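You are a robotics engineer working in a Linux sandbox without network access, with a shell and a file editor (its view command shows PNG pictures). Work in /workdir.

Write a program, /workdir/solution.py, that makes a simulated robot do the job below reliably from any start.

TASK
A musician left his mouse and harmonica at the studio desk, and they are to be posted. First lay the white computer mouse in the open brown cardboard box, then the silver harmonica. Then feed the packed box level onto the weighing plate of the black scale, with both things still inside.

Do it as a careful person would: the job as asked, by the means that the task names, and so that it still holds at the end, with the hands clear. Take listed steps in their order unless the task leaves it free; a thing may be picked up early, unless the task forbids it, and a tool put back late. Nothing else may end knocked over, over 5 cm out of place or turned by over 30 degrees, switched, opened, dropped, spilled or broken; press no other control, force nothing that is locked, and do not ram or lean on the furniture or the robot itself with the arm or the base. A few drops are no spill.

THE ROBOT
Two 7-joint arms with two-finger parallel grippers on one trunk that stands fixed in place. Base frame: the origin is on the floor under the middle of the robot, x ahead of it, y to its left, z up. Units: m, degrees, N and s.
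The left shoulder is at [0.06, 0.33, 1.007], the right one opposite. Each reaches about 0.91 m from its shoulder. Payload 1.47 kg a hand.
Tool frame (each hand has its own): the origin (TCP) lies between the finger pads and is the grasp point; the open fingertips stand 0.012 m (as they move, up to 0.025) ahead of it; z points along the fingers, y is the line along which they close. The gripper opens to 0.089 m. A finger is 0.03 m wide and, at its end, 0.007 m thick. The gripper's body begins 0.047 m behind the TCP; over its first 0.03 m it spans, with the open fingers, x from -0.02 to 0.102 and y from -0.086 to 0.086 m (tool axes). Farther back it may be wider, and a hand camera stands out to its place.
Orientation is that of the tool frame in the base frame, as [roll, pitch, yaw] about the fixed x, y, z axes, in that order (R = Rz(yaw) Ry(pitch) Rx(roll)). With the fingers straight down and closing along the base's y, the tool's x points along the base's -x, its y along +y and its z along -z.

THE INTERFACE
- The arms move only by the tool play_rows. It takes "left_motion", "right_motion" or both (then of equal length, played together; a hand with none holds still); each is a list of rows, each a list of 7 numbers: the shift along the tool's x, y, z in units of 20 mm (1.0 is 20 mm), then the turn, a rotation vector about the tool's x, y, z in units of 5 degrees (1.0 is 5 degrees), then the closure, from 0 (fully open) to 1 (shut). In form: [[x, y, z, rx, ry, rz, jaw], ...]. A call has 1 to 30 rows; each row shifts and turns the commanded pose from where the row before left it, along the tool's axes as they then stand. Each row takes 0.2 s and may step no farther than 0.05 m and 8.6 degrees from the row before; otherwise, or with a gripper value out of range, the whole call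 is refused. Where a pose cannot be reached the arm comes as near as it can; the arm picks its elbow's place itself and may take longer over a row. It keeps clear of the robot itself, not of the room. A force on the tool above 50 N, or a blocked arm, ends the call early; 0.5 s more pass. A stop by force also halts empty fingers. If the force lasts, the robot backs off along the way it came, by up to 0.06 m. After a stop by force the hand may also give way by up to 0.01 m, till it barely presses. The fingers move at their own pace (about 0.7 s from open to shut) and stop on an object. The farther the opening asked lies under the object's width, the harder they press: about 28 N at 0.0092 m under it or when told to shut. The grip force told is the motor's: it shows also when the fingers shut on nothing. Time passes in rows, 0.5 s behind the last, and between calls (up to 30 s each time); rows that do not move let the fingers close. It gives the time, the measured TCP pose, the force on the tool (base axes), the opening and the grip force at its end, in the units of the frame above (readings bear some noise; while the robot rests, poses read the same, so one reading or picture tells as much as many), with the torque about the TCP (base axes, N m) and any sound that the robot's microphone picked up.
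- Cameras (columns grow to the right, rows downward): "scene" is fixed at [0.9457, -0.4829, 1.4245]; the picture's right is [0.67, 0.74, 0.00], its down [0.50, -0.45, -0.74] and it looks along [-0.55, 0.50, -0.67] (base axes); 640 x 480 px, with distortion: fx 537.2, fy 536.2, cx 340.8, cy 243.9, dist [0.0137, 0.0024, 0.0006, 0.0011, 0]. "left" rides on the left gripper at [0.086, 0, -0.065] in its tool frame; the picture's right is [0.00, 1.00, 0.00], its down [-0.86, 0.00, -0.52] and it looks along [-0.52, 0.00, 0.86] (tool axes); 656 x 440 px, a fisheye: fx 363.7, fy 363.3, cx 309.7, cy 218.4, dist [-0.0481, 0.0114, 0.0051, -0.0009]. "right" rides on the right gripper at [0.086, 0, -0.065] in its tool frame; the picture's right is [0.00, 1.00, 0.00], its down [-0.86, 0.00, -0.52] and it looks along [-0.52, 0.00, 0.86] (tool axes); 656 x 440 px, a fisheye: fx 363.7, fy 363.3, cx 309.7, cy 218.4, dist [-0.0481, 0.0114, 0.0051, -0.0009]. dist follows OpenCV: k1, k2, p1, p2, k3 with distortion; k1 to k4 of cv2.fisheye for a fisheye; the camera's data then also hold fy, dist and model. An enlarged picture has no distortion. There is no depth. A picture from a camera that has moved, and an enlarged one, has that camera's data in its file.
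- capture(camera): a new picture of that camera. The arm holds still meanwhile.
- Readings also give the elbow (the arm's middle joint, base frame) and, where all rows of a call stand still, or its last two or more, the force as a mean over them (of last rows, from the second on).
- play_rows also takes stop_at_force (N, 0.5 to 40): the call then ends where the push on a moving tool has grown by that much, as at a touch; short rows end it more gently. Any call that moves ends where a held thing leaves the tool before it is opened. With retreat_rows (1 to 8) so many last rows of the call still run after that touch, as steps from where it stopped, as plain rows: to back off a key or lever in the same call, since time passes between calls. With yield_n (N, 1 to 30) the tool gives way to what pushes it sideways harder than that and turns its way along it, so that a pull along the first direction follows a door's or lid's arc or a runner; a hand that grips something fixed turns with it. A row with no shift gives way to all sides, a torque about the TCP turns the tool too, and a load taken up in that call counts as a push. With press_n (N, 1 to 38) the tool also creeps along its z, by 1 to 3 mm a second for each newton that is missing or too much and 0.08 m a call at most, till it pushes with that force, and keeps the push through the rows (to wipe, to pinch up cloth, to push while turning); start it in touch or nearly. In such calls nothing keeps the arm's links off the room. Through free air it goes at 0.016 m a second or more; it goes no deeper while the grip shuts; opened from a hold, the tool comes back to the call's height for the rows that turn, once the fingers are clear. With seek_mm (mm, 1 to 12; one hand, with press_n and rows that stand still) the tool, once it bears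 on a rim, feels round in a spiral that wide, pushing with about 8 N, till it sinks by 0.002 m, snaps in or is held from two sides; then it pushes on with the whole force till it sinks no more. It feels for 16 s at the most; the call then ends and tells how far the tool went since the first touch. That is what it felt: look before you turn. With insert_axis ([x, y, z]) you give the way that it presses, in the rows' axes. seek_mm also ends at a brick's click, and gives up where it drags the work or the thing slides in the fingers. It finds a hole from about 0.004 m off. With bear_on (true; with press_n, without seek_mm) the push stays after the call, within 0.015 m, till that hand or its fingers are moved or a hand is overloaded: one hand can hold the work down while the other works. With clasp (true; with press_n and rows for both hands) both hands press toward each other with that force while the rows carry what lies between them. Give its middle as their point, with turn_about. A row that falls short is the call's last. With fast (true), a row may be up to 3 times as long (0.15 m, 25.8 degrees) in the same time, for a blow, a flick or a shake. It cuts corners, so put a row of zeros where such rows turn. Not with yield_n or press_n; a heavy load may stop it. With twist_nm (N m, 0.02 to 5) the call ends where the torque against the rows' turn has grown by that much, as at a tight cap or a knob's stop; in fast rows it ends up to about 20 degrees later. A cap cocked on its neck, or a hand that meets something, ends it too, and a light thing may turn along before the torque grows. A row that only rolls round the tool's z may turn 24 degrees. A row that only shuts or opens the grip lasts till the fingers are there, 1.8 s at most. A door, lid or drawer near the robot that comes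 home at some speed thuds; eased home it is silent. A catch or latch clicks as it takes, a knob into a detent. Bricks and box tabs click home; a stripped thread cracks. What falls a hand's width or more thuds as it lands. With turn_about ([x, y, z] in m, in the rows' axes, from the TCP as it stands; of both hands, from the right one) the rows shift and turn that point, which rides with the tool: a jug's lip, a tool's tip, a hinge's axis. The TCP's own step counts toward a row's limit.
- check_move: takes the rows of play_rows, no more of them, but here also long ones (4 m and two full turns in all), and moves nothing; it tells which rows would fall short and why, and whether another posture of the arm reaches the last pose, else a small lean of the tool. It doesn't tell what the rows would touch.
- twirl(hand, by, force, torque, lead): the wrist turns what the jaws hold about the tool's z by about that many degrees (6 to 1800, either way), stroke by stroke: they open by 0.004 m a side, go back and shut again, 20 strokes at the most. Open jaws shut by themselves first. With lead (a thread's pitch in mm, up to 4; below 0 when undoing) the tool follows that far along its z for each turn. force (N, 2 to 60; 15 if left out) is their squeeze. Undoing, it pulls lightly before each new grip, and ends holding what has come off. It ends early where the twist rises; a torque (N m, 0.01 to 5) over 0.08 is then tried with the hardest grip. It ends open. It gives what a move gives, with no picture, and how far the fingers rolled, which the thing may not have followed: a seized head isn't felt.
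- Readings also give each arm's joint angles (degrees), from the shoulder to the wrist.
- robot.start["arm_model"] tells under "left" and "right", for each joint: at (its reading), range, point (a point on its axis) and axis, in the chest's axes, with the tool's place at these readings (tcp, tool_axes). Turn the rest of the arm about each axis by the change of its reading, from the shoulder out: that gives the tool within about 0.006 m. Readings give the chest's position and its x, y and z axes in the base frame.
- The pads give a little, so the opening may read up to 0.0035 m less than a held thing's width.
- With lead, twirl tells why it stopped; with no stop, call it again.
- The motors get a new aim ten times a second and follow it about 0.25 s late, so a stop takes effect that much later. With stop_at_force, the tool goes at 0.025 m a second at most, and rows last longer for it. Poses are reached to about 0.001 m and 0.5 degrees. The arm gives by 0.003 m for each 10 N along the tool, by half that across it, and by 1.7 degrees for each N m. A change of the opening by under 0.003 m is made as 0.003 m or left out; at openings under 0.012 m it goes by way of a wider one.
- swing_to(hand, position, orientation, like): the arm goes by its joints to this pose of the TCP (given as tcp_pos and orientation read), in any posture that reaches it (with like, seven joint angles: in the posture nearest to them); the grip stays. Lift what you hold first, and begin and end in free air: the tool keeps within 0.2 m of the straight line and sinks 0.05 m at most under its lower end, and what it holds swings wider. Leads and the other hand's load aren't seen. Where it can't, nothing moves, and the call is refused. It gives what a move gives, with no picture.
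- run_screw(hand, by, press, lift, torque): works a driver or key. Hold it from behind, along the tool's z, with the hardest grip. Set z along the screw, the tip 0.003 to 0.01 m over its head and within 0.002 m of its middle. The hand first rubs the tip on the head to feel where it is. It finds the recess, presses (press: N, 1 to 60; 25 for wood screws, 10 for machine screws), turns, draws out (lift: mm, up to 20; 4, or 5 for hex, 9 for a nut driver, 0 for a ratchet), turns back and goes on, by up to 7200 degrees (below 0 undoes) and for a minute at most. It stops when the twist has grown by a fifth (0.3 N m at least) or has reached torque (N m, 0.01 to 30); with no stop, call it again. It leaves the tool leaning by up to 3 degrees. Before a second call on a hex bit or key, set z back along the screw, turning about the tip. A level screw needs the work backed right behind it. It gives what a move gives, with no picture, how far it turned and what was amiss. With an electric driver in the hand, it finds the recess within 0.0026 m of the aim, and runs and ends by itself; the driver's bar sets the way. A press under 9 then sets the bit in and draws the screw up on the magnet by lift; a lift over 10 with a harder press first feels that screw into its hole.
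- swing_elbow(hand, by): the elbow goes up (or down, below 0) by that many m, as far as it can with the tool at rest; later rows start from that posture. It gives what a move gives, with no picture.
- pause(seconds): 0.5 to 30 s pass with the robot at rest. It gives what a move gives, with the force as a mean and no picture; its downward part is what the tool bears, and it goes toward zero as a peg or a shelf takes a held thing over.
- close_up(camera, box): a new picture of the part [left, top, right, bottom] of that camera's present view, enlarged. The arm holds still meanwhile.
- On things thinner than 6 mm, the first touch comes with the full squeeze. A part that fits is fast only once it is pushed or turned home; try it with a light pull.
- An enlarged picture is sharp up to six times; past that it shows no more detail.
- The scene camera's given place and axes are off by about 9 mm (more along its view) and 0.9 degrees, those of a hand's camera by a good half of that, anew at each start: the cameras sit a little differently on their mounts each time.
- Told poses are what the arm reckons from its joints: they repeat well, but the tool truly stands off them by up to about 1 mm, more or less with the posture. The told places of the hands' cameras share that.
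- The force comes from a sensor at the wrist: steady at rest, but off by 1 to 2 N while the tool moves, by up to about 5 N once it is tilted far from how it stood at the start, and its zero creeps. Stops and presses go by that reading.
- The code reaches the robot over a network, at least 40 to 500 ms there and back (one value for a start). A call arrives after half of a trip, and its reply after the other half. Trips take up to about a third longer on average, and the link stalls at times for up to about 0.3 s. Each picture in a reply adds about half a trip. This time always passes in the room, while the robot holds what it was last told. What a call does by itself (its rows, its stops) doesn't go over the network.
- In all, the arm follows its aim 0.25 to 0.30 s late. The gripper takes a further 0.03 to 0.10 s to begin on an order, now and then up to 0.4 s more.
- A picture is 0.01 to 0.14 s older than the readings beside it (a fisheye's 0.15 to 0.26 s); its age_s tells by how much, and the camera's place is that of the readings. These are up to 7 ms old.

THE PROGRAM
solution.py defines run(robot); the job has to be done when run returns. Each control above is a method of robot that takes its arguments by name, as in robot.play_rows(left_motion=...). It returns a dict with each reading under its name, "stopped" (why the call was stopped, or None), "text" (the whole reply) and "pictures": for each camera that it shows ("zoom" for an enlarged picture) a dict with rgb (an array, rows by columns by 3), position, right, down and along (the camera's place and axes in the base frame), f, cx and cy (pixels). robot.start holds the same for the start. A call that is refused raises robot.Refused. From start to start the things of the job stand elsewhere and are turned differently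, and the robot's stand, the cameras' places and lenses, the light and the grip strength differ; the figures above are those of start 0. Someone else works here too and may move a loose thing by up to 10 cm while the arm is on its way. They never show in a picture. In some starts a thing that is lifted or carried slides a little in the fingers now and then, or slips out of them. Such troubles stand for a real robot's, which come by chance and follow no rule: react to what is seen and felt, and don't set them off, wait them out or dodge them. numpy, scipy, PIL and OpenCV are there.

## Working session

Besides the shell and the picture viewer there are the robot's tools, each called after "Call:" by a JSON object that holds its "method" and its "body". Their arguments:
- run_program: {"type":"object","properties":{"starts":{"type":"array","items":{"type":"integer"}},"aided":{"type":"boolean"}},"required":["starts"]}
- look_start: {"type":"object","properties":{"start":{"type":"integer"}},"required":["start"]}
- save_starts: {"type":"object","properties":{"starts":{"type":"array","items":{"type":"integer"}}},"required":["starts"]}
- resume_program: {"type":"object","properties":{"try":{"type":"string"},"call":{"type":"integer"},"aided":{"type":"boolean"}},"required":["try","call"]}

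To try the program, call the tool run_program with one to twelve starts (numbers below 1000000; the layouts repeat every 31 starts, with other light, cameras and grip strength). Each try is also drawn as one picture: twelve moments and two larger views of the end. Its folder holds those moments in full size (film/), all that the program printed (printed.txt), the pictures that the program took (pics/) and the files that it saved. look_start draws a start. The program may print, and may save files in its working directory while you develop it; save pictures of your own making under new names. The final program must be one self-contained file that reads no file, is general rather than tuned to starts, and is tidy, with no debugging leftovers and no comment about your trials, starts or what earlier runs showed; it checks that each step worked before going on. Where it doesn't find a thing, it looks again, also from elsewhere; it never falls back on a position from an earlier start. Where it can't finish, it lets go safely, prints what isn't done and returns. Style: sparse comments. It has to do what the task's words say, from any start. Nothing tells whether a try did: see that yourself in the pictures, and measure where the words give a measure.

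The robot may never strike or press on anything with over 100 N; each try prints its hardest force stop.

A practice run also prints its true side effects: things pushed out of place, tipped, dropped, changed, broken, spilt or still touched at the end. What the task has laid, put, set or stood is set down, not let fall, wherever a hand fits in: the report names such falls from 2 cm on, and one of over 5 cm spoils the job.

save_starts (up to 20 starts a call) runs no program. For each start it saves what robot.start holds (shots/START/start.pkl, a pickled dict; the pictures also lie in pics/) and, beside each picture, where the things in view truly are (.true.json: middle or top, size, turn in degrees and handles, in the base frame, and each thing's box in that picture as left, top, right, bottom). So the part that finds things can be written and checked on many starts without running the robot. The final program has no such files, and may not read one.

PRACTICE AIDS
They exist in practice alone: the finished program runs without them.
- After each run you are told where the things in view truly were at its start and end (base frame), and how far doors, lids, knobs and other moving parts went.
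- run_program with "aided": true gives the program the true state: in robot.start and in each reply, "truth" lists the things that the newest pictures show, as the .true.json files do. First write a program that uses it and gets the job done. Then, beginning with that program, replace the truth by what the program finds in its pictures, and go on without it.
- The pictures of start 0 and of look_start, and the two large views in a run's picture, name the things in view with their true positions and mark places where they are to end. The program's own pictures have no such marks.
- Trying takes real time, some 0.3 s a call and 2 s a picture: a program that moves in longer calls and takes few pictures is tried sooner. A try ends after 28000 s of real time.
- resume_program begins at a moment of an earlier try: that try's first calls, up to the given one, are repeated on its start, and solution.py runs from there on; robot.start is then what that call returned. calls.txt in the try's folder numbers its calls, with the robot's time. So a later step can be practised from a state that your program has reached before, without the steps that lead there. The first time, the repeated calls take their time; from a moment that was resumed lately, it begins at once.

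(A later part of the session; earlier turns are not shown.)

Call:
{"method": "run_program", "body": {"starts": [33,34,35,36,37,38,39,40], "aided": true}}

```text
start 33: the program ran to its end; ended at 339 s after 164 calls; force stops 0; side effects: none; picture: runs/012_start33/film.png
truly, at the start (base frame, m): computer mouse middle [0.565, 0.275, 0.776], turned -78.0 degrees; mailing box top [0.523, -0.01, 0.763], turned 74.0 degrees; harmonica middle [0.676, -0.103, 0.769], turned -59.0 degrees; mailing box middle [0.523, -0.01, 0.78], turned 74.0 degrees; kitchen scale pan top [0.568, -0.25, 0.778], turned -90.0 degrees; kitchen scale tare button middle [0.464, -0.305, 0.779], slid to -0.0 (shut 0.0, open 0.002); kitchen scale middle [0.55, -0.25, 0.769], turned -90.0 degrees; first red patch lead plug middle [0.71, -0.323, 0.766], turned -1.0 degrees; round mouse pad middle [0.587, 0.285, 0.761], turned -90.0 degrees; first blue patch lead plug middle [0.78, -0.333, 0.766], turned -1.0 degrees; small video monitor middle [0.717, 0.152, 0.838], turned -92.0 degrees; computer power button middle [0.814, -0.106, 0.844], slid to -0.0 (shut 0.0, open 0.003); red patch lead middle [0.73, -0.49, 0.764]; computer record button middle [0.814, -0.106, 0.797], slid to -0.0 (shut 0.0, open 0.003)
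truly, at the end (base frame, m): computer mouse middle [0.568, -0.221, 0.793], turned 92.0 degrees; mailing box top [0.565, -0.245, 0.781], turned 91.0 degrees; harmonica middle [0.58, -0.288, 0.79], turned 1.0 degrees; mailing box middle [0.565, -0.245, 0.798], turned 91.0 degrees; kitchen scale pan top [0.568, -0.25, 0.778], turned -90.0 degrees; kitchen scale middle [0.55, -0.25, 0.769], turned -90.0 degrees; kitchen scale tare button middle [0.464, -0.305, 0.779], slid to -0.0 (shut 0.0, open 0.002); small video monitor middle [0.717, 0.152, 0.838], turned -92.0 degrees; round mouse pad middle [0.587, 0.285, 0.761], turned -90.0 degrees; computer power button middle [0.814, -0.106, 0.844], slid to -0.0 (shut 0.0, open 0.003); first red patch lead plug middle [0.71, -0.323, 0.766], turned -1.0 degrees
truly, parts that move: kitchen scale tare button slides from 0 (shut) to 2 (open) mm: -0 at the start, -0 to -0 on the way, -0 at the end; computer power button slides from 0 (shut) to 3 (open) mm: -0 at the start, -0 to -0 on the way, -0 at the end; computer record button slides from 0 (shut) to 3 (open) mm: -0 at the start, -0 to -0 on the way, -0 at the end; modeller power button slides from 0 (shut) to 3 (open) mm: -0 at the start, -0 to -0 on the way, -0 at the end; modeller level knob turns from 0 (shut) to 270 (open) degrees: 135 at the start, 135 to 135 on the way, 135 at the end; modeller treble knob turns from 0 (shut) to 270 (open) degrees: 135 at the start, 135 to 135 on the way, 135 at the end; modeller bass knob turns from 0 (shut) to 270 (open) degrees: 135 at the start, 135 to 135 on the way, 135 at the end; modeller store button slides from 0 (shut) to 3 (open) mm: -0 at the start, -0 to -0 on the way, -0 at the end
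DROP mouse -0.011
Looking again: test drop.
Looking again: the harmonica does not seem to be between the fingers.
DROP harmonica -0.008
Looking again: test drop.
Looking again: the harmonica has moved.
DROP box -0.027
Looking again: test drop.
Done.
cpu 34 looks 45

start 34: the program ran to its end; ended at 603 s after 231 calls; force stops 0; side effects: none; picture: runs/012_start34/film.png
truly, at the start (base frame, m): computer mouse middle [0.515, 0.225, 0.776], turned -78.0 degrees; mailing box top [0.5, -0.03, 0.763], turned -90.0 degrees; harmonica middle [0.593, -0.167, 0.769], turned 17.0 degrees; mailing box middle [0.5, -0.03, 0.78], turned -90.0 degrees; kitchen scale pan top [0.518, -0.3, 0.778], turned -90.0 degrees; kitchen scale tare button middle [0.414, -0.355, 0.779], slid to -0.0 (shut 0.0, open 0.002); kitchen scale middle [0.5, -0.3, 0.769], turned -90.0 degrees; round mouse pad middle [0.537, 0.235, 0.761], turned -90.0 degrees; small video monitor middle [0.667, 0.102, 0.838], turned -92.0 degrees; first red patch lead plug middle [0.66, -0.373, 0.766], turned -1.0 degrees; computer power button middle [0.764, -0.156, 0.844], slid to -0.0 (shut 0.0, open 0.003); computer record button middle [0.764, -0.156, 0.797], slid to -0.0 (shut 0.0, open 0.003)
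truly, at the end (base frame, m): computer mouse middle [0.512, -0.277, 0.793], turned 93.0 degrees; mailing box top [0.516, -0.3, 0.781], turned -89.0 degrees; harmonica middle [0.507, -0.343, 0.793], turned -178.0 degrees; mailing box middle [0.516, -0.3, 0.798], turned -89.0 degrees; kitchen scale pan top [0.518, -0.3, 0.778], turned -90.0 degrees; kitchen scale tare button middle [0.414, -0.355, 0.779], slid to -0.0 (shut 0.0, open 0.002); round mouse pad middle [0.537, 0.235, 0.761], turned -90.0 degrees; curved screen middle [0.895, 0.457, 1.101], turned -90.0 degrees; kitchen scale middle [0.5, -0.3, 0.769], turned -90.0 degrees; computer keyboard middle [0.538, 0.562, 0.765], turned -87.0 degrees; modeller store button middle [0.764, 0.492, 0.839], slid to -0.0 (shut 0.0, open 0.003); modeller power button middle [0.764, 0.342, 0.799], slid to -0.0 (shut 0.0, open 0.003); modeller level knob middle [0.759, 0.381, 0.789], turned to 135.0 degrees (shut 0.0, open 270.0); modeller treble knob middle [0.759, 0.413, 0.789], turned to 135.0 degrees (shut 0.0, open 270.0); small video monitor middle [0.667, 0.102, 0.838], turned -92.0 degrees; modeller bass knob middle [0.759, 0.445, 0.789], turned to 135.0 degrees (shut 0.0, open 270.0)
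truly, parts that move: kitchen scale tare button slides from 0 (shut) to 2 (open) mm: -0 at the start, -0 to -0 on the way, -0 at the end; computer power button slides from 0 (shut) to 3 (open) mm: -0 at the start, -0 to -0 on the way, -0 at the end; computer record button slides from 0 (shut) to 3 (open) mm: -0 at the start, -0 to -0 on the way, -0 at the end; modeller power button slides from 0 (shut) to 3 (open) mm: -0 at the start, -0 to -0 on the way, -0 at the end; modeller level knob turns from 0 (shut) to 270 (open) degrees: 135 at the start, 135 to 135 on the way, 135 at the end; modeller treble knob turns from 0 (shut) to 270 (open) degrees: 135 at the start, 135 to 135 on the way, 135 at the end; modeller bass knob turns from 0 (shut) to 270 (open) degrees: 135 at the start, 135 to 135 on the way, 135 at the end; modeller store button slides from 0 (shut) to 3 (open) mm: -0 at the start, -0 to -0 on the way, -0 at the end
DROP mouse 0.010
Looking again: test drop.
Looking again: the fingers met something on the way to the harmonica.
Looking again: the harmonica slipped out of the fingers.
DROP box -0.026
Looking again: test drop.
Looking again: there is no way to get at the harmonica.
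Done.
cpu 93 looks 61

start 35: the program ran to its end; ended at 471 s after 203 calls; force stops 0; side effects: none; picture: runs/012_start35/film.png
truly, at the start (base frame, m): computer mouse middle [0.515, 0.225, 0.776], turned -78.0 degrees; mailing box top [0.459, -0.062, 0.763], turned -27.0 degrees; harmonica middle [0.665, -0.29, 0.769], turned 140.0 degrees; mailing box middle [0.459, -0.062, 0.78], turned -27.0 degrees; kitchen scale pan top [0.518, -0.3, 0.778], turned -90.0 degrees; kitchen scale tare button middle [0.414, -0.355, 0.779], slid to -0.0 (shut 0.0, open 0.002); kitchen scale middle [0.5, -0.3, 0.769], turned -90.0 degrees; small video monitor middle [0.667, 0.102, 0.838], turned -92.0 degrees; round mouse pad middle [0.537, 0.235, 0.761], turned -90.0 degrees; first red patch lead plug middle [0.66, -0.373, 0.766], turned -1.0 degrees; first blue patch lead plug middle [0.73, -0.383, 0.766], turned -1.0 degrees; computer power button middle [0.764, -0.156, 0.844], slid to -0.0 (shut 0.0, open 0.003); red patch lead middle [0.68, -0.54, 0.764]; computer record button middle [0.764, -0.156, 0.797], slid to -0.0 (shut 0.0, open 0.003)
truly, at the end (base frame, m): computer mouse middle [0.519, -0.264, 0.794], turned -91.0 degrees; mailing box top [0.517, -0.294, 0.781], turned -89.0 degrees; harmonica middle [0.522, -0.337, 0.79], turned 1.0 degrees; mailing box middle [0.517, -0.294, 0.798], turned -89.0 degrees; kitchen scale pan top [0.518, -0.3, 0.778], turned -90.0 degrees; round mouse pad middle [0.537, 0.235, 0.761], turned -90.0 degrees; kitchen scale middle [0.5, -0.3, 0.769], turned -90.0 degrees; small video monitor middle [0.667, 0.102, 0.838], turned -92.0 degrees; kitchen scale tare button middle [0.414, -0.355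, 0.779], slid to -0.0 (shut 0.0, open 0.002); computer power button middle [0.764, -0.156, 0.844], slid to -0.0 (shut 0.0, open 0.003)
truly, parts that move: kitchen scale tare button slides from 0 (shut) to 2 (open) mm: -0 at the start, -0 to -0 on the way, -0 at the end; computer power button slides from 0 (shut) to 3 (open) mm: -0 at the start, -0 to -0 on the way, -0 at the end; computer record button slides from 0 (shut) to 3 (open) mm: -0 at the start, -0 to -0 on the way, -0 at the end; modeller level knob turns from 0 (shut) to 270 (open) degrees: 135 at the start, 135 to 135 on the way, 135 at the end; modeller treble knob turns from 0 (shut) to 270 (open) degrees: 135 at the start, 135 to 135 on the way, 135 at the end; modeller bass knob turns from 0 (shut) to 270 (open) degrees: 135 at the start, 135 to 135 on the way, 135 at the end; modeller store button slides from 0 (shut) to 3 (open) mm: -0 at the start, -0 to -0 on the way, -0 at the end; modeller drive knob turns from 0 (shut) to 270 (open) degrees: 135 at the start, 135 to 135 on the way, 135 at the end
DROP mouse 0.017
Looking again: test drop.
DROP harmonica 0.003
Looking again: test drop.
Looking again: the fingers met something on the way to the harmonica.
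Looking again: the fingers met something on the way to the harmonica.
Looking again: the fingers met something on the way to the harmonica.
Looking again: the fingers met something on the way to the harmonica.
DROP box -0.012
Looking again: test drop.
Done.
cpu 45 looks 52

start 36: the program ran to its end; ended at 1855 s after 470 calls; force stops 0; side effects: none; picture: runs/012_start36/film.png
truly, at the start (base frame, m): computer mouse middle [0.515, 0.225, 0.776], turned -78.0 degrees; mailing box top [0.474, -0.044, 0.763], turned -64.0 degrees; harmonica middle [0.701, -0.121, 0.769], turned 6.0 degrees; mailing box middle [0.474, -0.044, 0.78], turned -64.0 degrees; kitchen scale pan top [0.518, -0.3, 0.778], turned -90.0 degrees; small video monitor middle [0.667, 0.102, 0.838], turned -92.0 degrees; round mouse pad middle [0.537, 0.235, 0.761], turned -90.0 degrees; kitchen scale tare button middle [0.414, -0.355, 0.779], slid to -0.0 (shut 0.0, open 0.002); kitchen scale middle [0.5, -0.3, 0.769], turned -90.0 degrees; first red patch lead plug middle [0.66, -0.373, 0.766], turned -1.0 degrees
truly, at the end (base frame, m): computer mouse middle [0.508, -0.129, 0.782], turned -73.0 degrees; mailing box top [0.508, -0.195, 0.778], turned -75.0 degrees; harmonica middle [0.688, -0.183, 0.769], turned 5.0 degrees; mailing box middle [0.508, -0.192, 0.795], turned -75.0 degrees; kitchen scale pan top [0.518, -0.3, 0.778], turned -90.0 degrees; kitchen scale middle [0.5, -0.3, 0.769], turned -90.0 degrees; computer power button middle [0.764, -0.156, 0.844], slid to -0.0 (shut 0.0, open 0.003); computer record button middle [0.764, -0.156, 0.797], slid to -0.0 (shut 0.0, open 0.003); small video monitor middle [0.667, 0.102, 0.838], turned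 -92.0 degrees; kitchen scale tare button middle [0.414, -0.355, 0.779], slid to -0.0 (shut 0.0, open 0.002); first red patch lead plug middle [0.66, -0.373, 0.766], turned -1.0 degrees; first blue patch lead plug middle [0.73, -0.383, 0.766], turned -1.0 degrees; round mouse pad middle [0.537, 0.235, 0.761], turned -90.0 degrees; right monitor speaker middle [0.941, -0.125, 1.092], turned -104.0 degrees
truly, parts that move: kitchen scale tare button slides from 0 (shut) to 2 (open) mm: -0 at the start, -0 to -0 on the way, -0 at the end; computer power button slides from 0 (shut) to 3 (open) mm: -0 at the start, -0 to -0 on the way, -0 at the end; modeller power button slides from 0 (shut) to 3 (open) mm: -0 at the start, -0 to -0 on the way, -0 at the end; modeller level knob turns from 0 (shut) to 270 (open) degrees: 135 at the start, 135 to 135 on the way, 135 at the end; modeller treble knob turns from 0 (shut) to 270 (open) degrees: 135 at the start, 135 to 135 on the way, 135 at the end; modeller bass knob turns from 0 (shut) to 270 (open) degrees: 135 at the start, 135 to 135 on the way, 135 at the end; modeller store button slides from 0 (shut) to 3 (open) mm: -0 at the start, -0 to -0 on the way, -0 at the end; modeller drive knob turns from 0 (shut) to 270 (open) degrees: 135 at the start, 135 to 135 on the way, 135 at the end
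DROP mouse -0.014
Looking again: test drop.
Looking again: the box has moved.
Looking again: the box is not where it was.
Looking again: the box has moved.
Looking again: there is no way to get at the mouse.
Looking again: the box is not where it was.
Looking again: the fingers missed the harmonica.
Looking again: the box has moved.
Not done: lay the harmonica in the box; set the packed box on the scale
cpu 727 looks 112

start 37: the program ran to its end; ended at 1229 s after 405 calls; force stops 0; side effects: none; picture: runs/012_start37/film.png
truly, at the start (base frame, m): computer mouse middle [0.565, 0.225, 0.776], turned -78.0 degrees; mailing box top [0.525, 0.001, 0.763], turned -88.0 degrees; harmonica middle [0.745, -0.145, 0.769], turned -107.0 degrees; mailing box middle [0.525, 0.001, 0.78], turned -88.0 degrees; kitchen scale pan top [0.568, -0.3, 0.778], turned -90.0 degrees; kitchen scale tare button middle [0.464, -0.355, 0.779], slid to -0.0 (shut 0.0, open 0.002); kitchen scale middle [0.55, -0.3, 0.769], turned -90.0 degrees; round mouse pad middle [0.587, 0.235, 0.761], turned -90.0 degrees; first red patch lead plug middle [0.71, -0.373, 0.766], turned -1.0 degrees; small video monitor middle [0.717, 0.102, 0.838], turned -92.0 degrees; first blue patch lead plug middle [0.78, -0.383, 0.766], turned -1.0 degrees; computer power button middle [0.814, -0.156, 0.844], slid to -0.0 (shut 0.0, open 0.003); red patch lead middle [0.73, -0.54, 0.764]; computer record button middle [0.814, -0.156, 0.797], slid to -0.0 (shut 0.0, open 0.003)
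truly, at the end (base frame, m): computer mouse middle [0.517, 0.112, 0.79], turned -79.0 degrees; mailing box top [0.525, -0.001, 0.763], turned -88.0 degrees; harmonica middle [0.745, -0.145, 0.769], turned -107.0 degrees; mailing box middle [0.525, -0.001, 0.78], turned -88.0 degrees; kitchen scale pan top [0.568, -0.3, 0.778], turned -90.0 degrees; round mouse pad middle [0.587, 0.235, 0.761], turned -90.0 degrees; kitchen scale tare button middle [0.464, -0.355, 0.779], slid to -0.0 (shut 0.0, open 0.002); curved screen middle [0.945, 0.457, 1.101], turned -90.0 degrees; computer keyboard middle [0.592, 0.555, 0.765], turned -86.0 degrees; kitchen scale middle [0.55, -0.3, 0.769], turned -90.0 degrees; modeller store button middle [0.814, 0.492, 0.839], slid to -0.0 (shut 0.0, open 0.003); modeller power button middle [0.814, 0.342, 0.799], slid to -0.0 (shut 0.0, open 0.003); modeller level knob middle [0.809, 0.381, 0.789], turned to 135.0 degrees (shut 0.0, open 270.0); modeller treble knob middle [0.809, 0.413, 0.789], turned to 135.0 degrees (shut 0.0, open 270.0); small video monitor middle [0.717, 0.102, 0.838], turned -92.0 degrees; modeller bass knob middle [0.809, 0.445, 0.789], turned to 135.0 degrees (shut 0.0, open 270.0)
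truly, parts that move: kitchen scale tare button slides from 0 (shut) to 2 (open) mm: -0 at the start, -0 to -0 on the way, -0 at the end; computer power button slides from 0 (shut) to 3 (open) mm: -0 at the start, -0 to -0 on the way, -0 at the end; computer record button slides from 0 (shut) to 3 (open) mm: -0 at the start, -0 to -0 on the way, -0 at the end; modeller power button slides from 0 (shut) to 3 (open) mm: -0 at the start, -0 to -0 on the way, -0 at the end; modeller level knob turns from 0 (shut) to 270 (open) degrees: 135 at the start, 135 to 135 on the way, 135 at the end; modeller treble knob turns from 0 (shut) to 270 (open) degrees: 135 at the start, 135 to 135 on the way, 135 at the end; modeller bass knob turns from 0 (shut) to 270 (open) degrees: 135 at the start, 135 to 135 on the way, 135 at the end; modeller store button slides from 0 (shut) to 3 (open) mm: -0 at the start, -0 to -0 on the way, -0 at the end
DROP mouse 0.016
Looking again: test drop.
Looking again: the mouse is not where it was.
Looking again: the fingers missed the mouse.
Looking again: the mouse is not where it was.
Looking again: the mouse has moved.
Looking again: the fingers missed the mouse.
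Looking again: the mouse is not where it was.
Looking again: the mouse is not where it was.
Looking again: the mouse is not where it was.
Looking again: cannot see the mouse.
Looking again: cannot see the mouse.
Looking again: cannot see the mouse.
Looking again: cannot see the mouse.
Looking again: cannot see the mouse.
Looking again: cannot see the mouse.
Looking again: cannot see the mouse.
Not done: lay the mouse in the box; lay the harmonica in the box; set the packed box on the scale
cpu 202 looks 111

start 38: the program ran to its end; ended at 1217 s after 435 calls; force stops 0; side effects: none; picture: runs/012_start38/film.png
truly, at the start (base frame, m): computer mouse middle [0.515, 0.225, 0.776], turned -78.0 degrees; mailing box top [0.465, 0.009, 0.763], turned 123.0 degrees; harmonica middle [0.687, -0.208, 0.769], turned 63.0 degrees; mailing box middle [0.465, 0.009, 0.78], turned 123.0 degrees; kitchen scale pan top [0.518, -0.3, 0.778], turned -90.0 degrees; round mouse pad middle [0.537, 0.235, 0.761], turned -90.0 degrees; small video monitor middle [0.667, 0.102, 0.838], turned -92.0 degrees; kitchen scale tare button middle [0.414, -0.355, 0.779], slid to -0.0 (shut 0.0, open 0.002); kitchen scale middle [0.5, -0.3, 0.769], turned -90.0 degrees; computer power button middle [0.764, -0.156, 0.844], slid to -0.0 (shut 0.0, open 0.003); first red patch lead plug middle [0.66, -0.373, 0.766], turned -1.0 degrees; computer record button middle [0.764, -0.156, 0.797], slid to -0.0 (shut 0.0, open 0.003); modeller level knob middle [0.759, 0.381, 0.789], turned to 135.0 degrees (shut 0.0, open 270.0)
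truly, at the end (base frame, m): computer mouse middle [0.431, 0.139, 0.789], turned -145.0 degrees; mailing box top [0.465, 0.009, 0.763], turned 123.0 degrees; harmonica middle [0.687, -0.208, 0.769], turned 63.0 degrees; mailing box middle [0.465, 0.009, 0.78], turned 123.0 degrees; kitchen scale pan top [0.518, -0.3, 0.778], turned -90.0 degrees; kitchen scale tare button middle [0.414, -0.355, 0.779], slid to -0.0 (shut 0.0, open 0.002); round mouse pad middle [0.537, 0.235, 0.761], turned -90.0 degrees; curved screen middle [0.895, 0.457, 1.101], turned -90.0 degrees; kitchen scale middle [0.5, -0.3, 0.769], turned -90.0 degrees; computer keyboard middle [0.539, 0.573, 0.765], turned -87.0 degrees; modeller store button middle [0.764, 0.492, 0.839], slid to -0.0 (shut 0.0, open 0.003); modeller power button middle [0.764, 0.342, 0.799], slid to -0.0 (shut 0.0, open 0.003); modeller level knob middle [0.759, 0.381, 0.789], turned to 135.0 degrees (shut 0.0, open 270.0); modeller treble knob middle [0.759, 0.413, 0.789], turned to 135.0 degrees (shut 0.0, open 270.0); small video monitor middle [0.667, 0.102, 0.838], turned -92.0 degrees; modeller bass knob middle [0.759, 0.445, 0.789], turned to 135.0 degrees (shut 0.0, open 270.0)
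truly, parts that move: kitchen scale tare button slides from 0 (shut) to 2 (open) mm: -0 at the start, -0 to -0 on the way, -0 at the end; computer power button slides from 0 (shut) to 3 (open) mm: -0 at the start, -0 to -0 on the way, -0 at the end; computer record button slides from 0 (shut) to 3 (open) mm: -0 at the start, -0 to -0 on the way, -0 at the end; modeller level knob turns from 0 (shut) to 270 (open) degrees: 135 at the start, 135 to 135 on the way, 135 at the end; modeller power button slides from 0 (shut) to 3 (open) mm: -0 at the start, -0 to -0 on the way, -0 at the end; modeller treble knob turns from 0 (shut) to 270 (open) degrees: 135 at the start, 135 to 135 on the way, 135 at the end; modeller bass knob turns from 0 (shut) to 270 (open) degrees: 135 at the start, 135 to 135 on the way, 135 at the end; modeller store button slides from 0 (shut) to 3 (open) mm: -0 at the start, -0 to -0 on the way, -0 at the end
DROP mouse 0.007
Looking again: test drop.
Looking again: the mouse is not where it was.
Looking again: the mouse has moved.
Looking again: the fingers missed the mouse.
Looking again: the mouse is not where it was.
Looking again: the mouse is not where it was.
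Looking again: the fingers missed the mouse.
Looking again: the mouse is not where it was.
Looking again: the mouse is not where it was.
Looking again: the mouse is not where it was.
Looking again: the mouse is not where it was.
Looking again: the mouse is not where it was.
Looking again: the mouse is not where it was.
Looking again: cannot see the mouse.
Looking again: cannot see the mouse.
Looking again: cannot see the mouse.
Not done: lay the mouse in the box; lay the harmonica in the box; set the packed box on the scale
cpu 208 looks 116

start 39: the program ran to its end; ended at 502 s after 213 calls; force stops 0; side effects: none; picture: runs/012_start39/film.png
truly, at the start (base frame, m): computer mouse middle [0.565, 0.225, 0.776], turned -78.0 degrees; mailing box top [0.528, -0.074, 0.763], turned -34.0 degrees; harmonica middle [0.736, -0.274, 0.769], turned -178.0 degrees; mailing box middle [0.528, -0.074, 0.78], turned -34.0 degrees; kitchen scale pan top [0.568, -0.3, 0.778], turned -90.0 degrees; kitchen scale tare button middle [0.464, -0.355, 0.779], slid to -0.0 (shut 0.0, open 0.002); round mouse pad middle [0.587, 0.235, 0.761], turned -90.0 degrees; kitchen scale middle [0.55, -0.3, 0.769], turned -90.0 degrees; small video monitor middle [0.717, 0.102, 0.838], turned -92.0 degrees
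truly, at the end (base frame, m): computer mouse middle [0.507, 0.016, 0.813], turned -41.0 degrees; mailing box top [0.528, -0.074, 0.763], turned -34.0 degrees; harmonica middle [0.736, -0.274, 0.769], turned -178.0 degrees; mailing box middle [0.528, -0.074, 0.78], turned -34.0 degrees; kitchen scale pan top [0.568, -0.3, 0.778], turned -90.0 degrees; small video monitor middle [0.717, 0.102, 0.838], turned -92.0 degrees; round mouse pad middle [0.587, 0.235, 0.761], turned -90.0 degrees; kitchen scale middle [0.55, -0.3, 0.769], turned -90.0 degrees; kitchen scale tare button middle [0.464, -0.355, 0.779], slid to -0.0 (shut 0.0, open 0.002); computer power button middle [0.814, -0.156, 0.844], slid to -0.0 (shut 0.0, open 0.003); computer record button middle [0.814, -0.156, 0.797], slid to -0.0 (shut 0.0, open 0.003)
truly, parts that move: kitchen scale tare button slides from 0 (shut) to 2 (open) mm: -0 at the start, -0 to -0 on the way, -0 at the end; computer power button slides from 0 (shut) to 3 (open) mm: -0 at the start, -0 to -0 on the way, -0 at the end; modeller power button slides from 0 (shut) to 3 (open) mm: -0 at the start, -0 to -0 on the way, -0 at the end; modeller level knob turns from 0 (shut) to 270 (open) degrees: 135 at the start, 135 to 135 on the way, 135 at the end; modeller treble knob turns from 0 (shut) to 270 (open) degrees: 135 at the start, 135 to 135 on the way, 135 at the end; modeller bass knob turns from 0 (shut) to 270 (open) degrees: 135 at the start, 135 to 135 on the way, 135 at the end; modeller store button slides from 0 (shut) to 3 (open) mm: -0 at the start, -0 to -0 on the way, -0 at the end; modeller drive knob turns from 0 (shut) to 270 (open) degrees: 135 at the start, 135 to 135 on the way, 135 at the end
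DROP mouse -0.010
Looking again: test drop.
Looking again: the mouse is not where it was.
Looking again: the mouse has moved.
Looking again: the mouse has moved.
Looking again: the mouse has moved.
Looking again: the mouse has moved.
Looking again: the mouse has moved.
Looking again: the mouse has moved.
Looking again: the mouse has moved.
Looking again: the mouse has moved.
Looking again: the mouse has moved.
Looking again: the mouse has moved.
Looking again: the mouse has moved.
Looking again: the mouse has moved.
Looking again: the mouse has moved.
Looking again: the mouse has moved.
Not done: lay the mouse in the box; lay the harmonica in the box; set the packed box on the scale
cpu 60 looks 61

start 40: the program ran to its end; ended at 1299 s after 415 calls; force stops 0; side effects: none; picture: runs/012_start40/film.png
truly, at the start (base frame, m): computer mouse middle [0.515, 0.175, 0.776], turned -78.0 degrees; mailing box top [0.463, -0.045, 0.763], turned -43.0 degrees; harmonica middle [0.681, -0.167, 0.769], turned 135.0 degrees; mailing box middle [0.463, -0.045, 0.78], turned -43.0 degrees; kitchen scale pan top [0.518, -0.35, 0.778], turned -90.0 degrees; round mouse pad middle [0.537, 0.185, 0.761], turned -90.0 degrees; small video monitor middle [0.667, 0.052, 0.838], turned -92.0 degrees; kitchen scale tare button middle [0.414, -0.405, 0.779], slid to -0.0 (shut 0.0, open 0.002); kitchen scale middle [0.5, -0.35, 0.769], turned -90.0 degrees; modeller level knob middle [0.759, 0.331, 0.789], turned to 135.0 degrees (shut 0.0, open 270.0)
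truly, at the end (base frame, m): computer mouse middle [0.487, 0.074, 0.797], turned -48.0 degrees; mailing box top [0.463, -0.045, 0.763], turned -43.0 degrees; harmonica middle [0.681, -0.167, 0.769], turned 135.0 degrees; mailing box middle [0.463, -0.045, 0.78], turned -43.0 degrees; kitchen scale pan top [0.518, -0.35, 0.778], turned -90.0 degrees; kitchen scale tare button middle [0.414, -0.405, 0.779], slid to -0.0 (shut 0.0, open 0.002); computer keyboard middle [0.538, 0.512, 0.765], turned -87.0 degrees; curved screen middle [0.895, 0.407, 1.101], turned -90.0 degrees; round mouse pad middle [0.537, 0.185, 0.761], turned -90.0 degrees; kitchen scale middle [0.5, -0.35, 0.769], turned -90.0 degrees; modeller store button middle [0.764, 0.442, 0.839], slid to -0.0 (shut 0.0, open 0.003); modeller preset dial middle [0.759, 0.509, 0.833], turned to 0.0 degrees (shut 0.0, open 160.0); modeller treble knob middle [0.759, 0.363, 0.789], turned to 135.0 degrees (shut 0.0, open 270.0); modeller level knob middle [0.759, 0.331, 0.789], turned to 135.0 degrees (shut 0.0, open 270.0); modeller bass knob middle [0.759, 0.395, 0.789], turned to 135.0 degrees (shut 0.0, open 270.0); modeller power button middle [0.764, 0.292, 0.799], slid to -0.0 (shut 0.0, open 0.003)
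truly, parts that move: kitchen scale tare button slides from 0 (shut) to 2 (open) mm: -0 at the start, -0 to -0 on the way, -0 at the end; modeller level knob turns from 0 (shut) to 270 (open) degrees: 135 at the start, 135 to 135 on the way, 135 at the end; computer power button slides from 0 (shut) to 3 (open) mm: -0 at the start, -0 to -0 on the way, -0 at the end; modeller power button slides from 0 (shut) to 3 (open) mm: -0 at the start, -0 to -0 on the way, -0 at the end; modeller treble knob turns from 0 (shut) to 270 (open) degrees: 135 at the start, 135 to 135 on the way, 135 at the end; modeller bass knob turns from 0 (shut) to 270 (open) degrees: 135 at the start, 135 to 135 on the way, 135 at the end; modeller store button slides from 0 (shut) to 3 (open) mm: -0 at the start, -0 to -0 on the way, -0 at the end; modeller drive knob turns from 0 (shut) to 270 (open) degrees: 135 at the start, 135 to 135 on the way, 135 at the end
DROP mouse 0.015
Looking again: test drop.
Looking again: the mouse is not where it was.
Looking again: the mouse is not where it was.
Looking again: the mouse has moved.
Looking again: the mouse is not where it was.
Looking again: the mouse has moved.
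Looking again: the mouse is not where it was.
Looking again: the mouse is not where it was.
Looking again: the mouse is not where it was.
Looking again: the mouse is not where it was.
Looking again: the mouse is not where it was.
Looking again: the mouse has moved.
Looking again: the mouse is not where it was.
Looking again: the mouse is not where it was.
Looking again: cannot see the mouse.
Looking again: cannot see the mouse.
Not done: lay the mouse in the box; lay the harmonica in the box; set the packed box on the scale
cpu 185 looks 108
```

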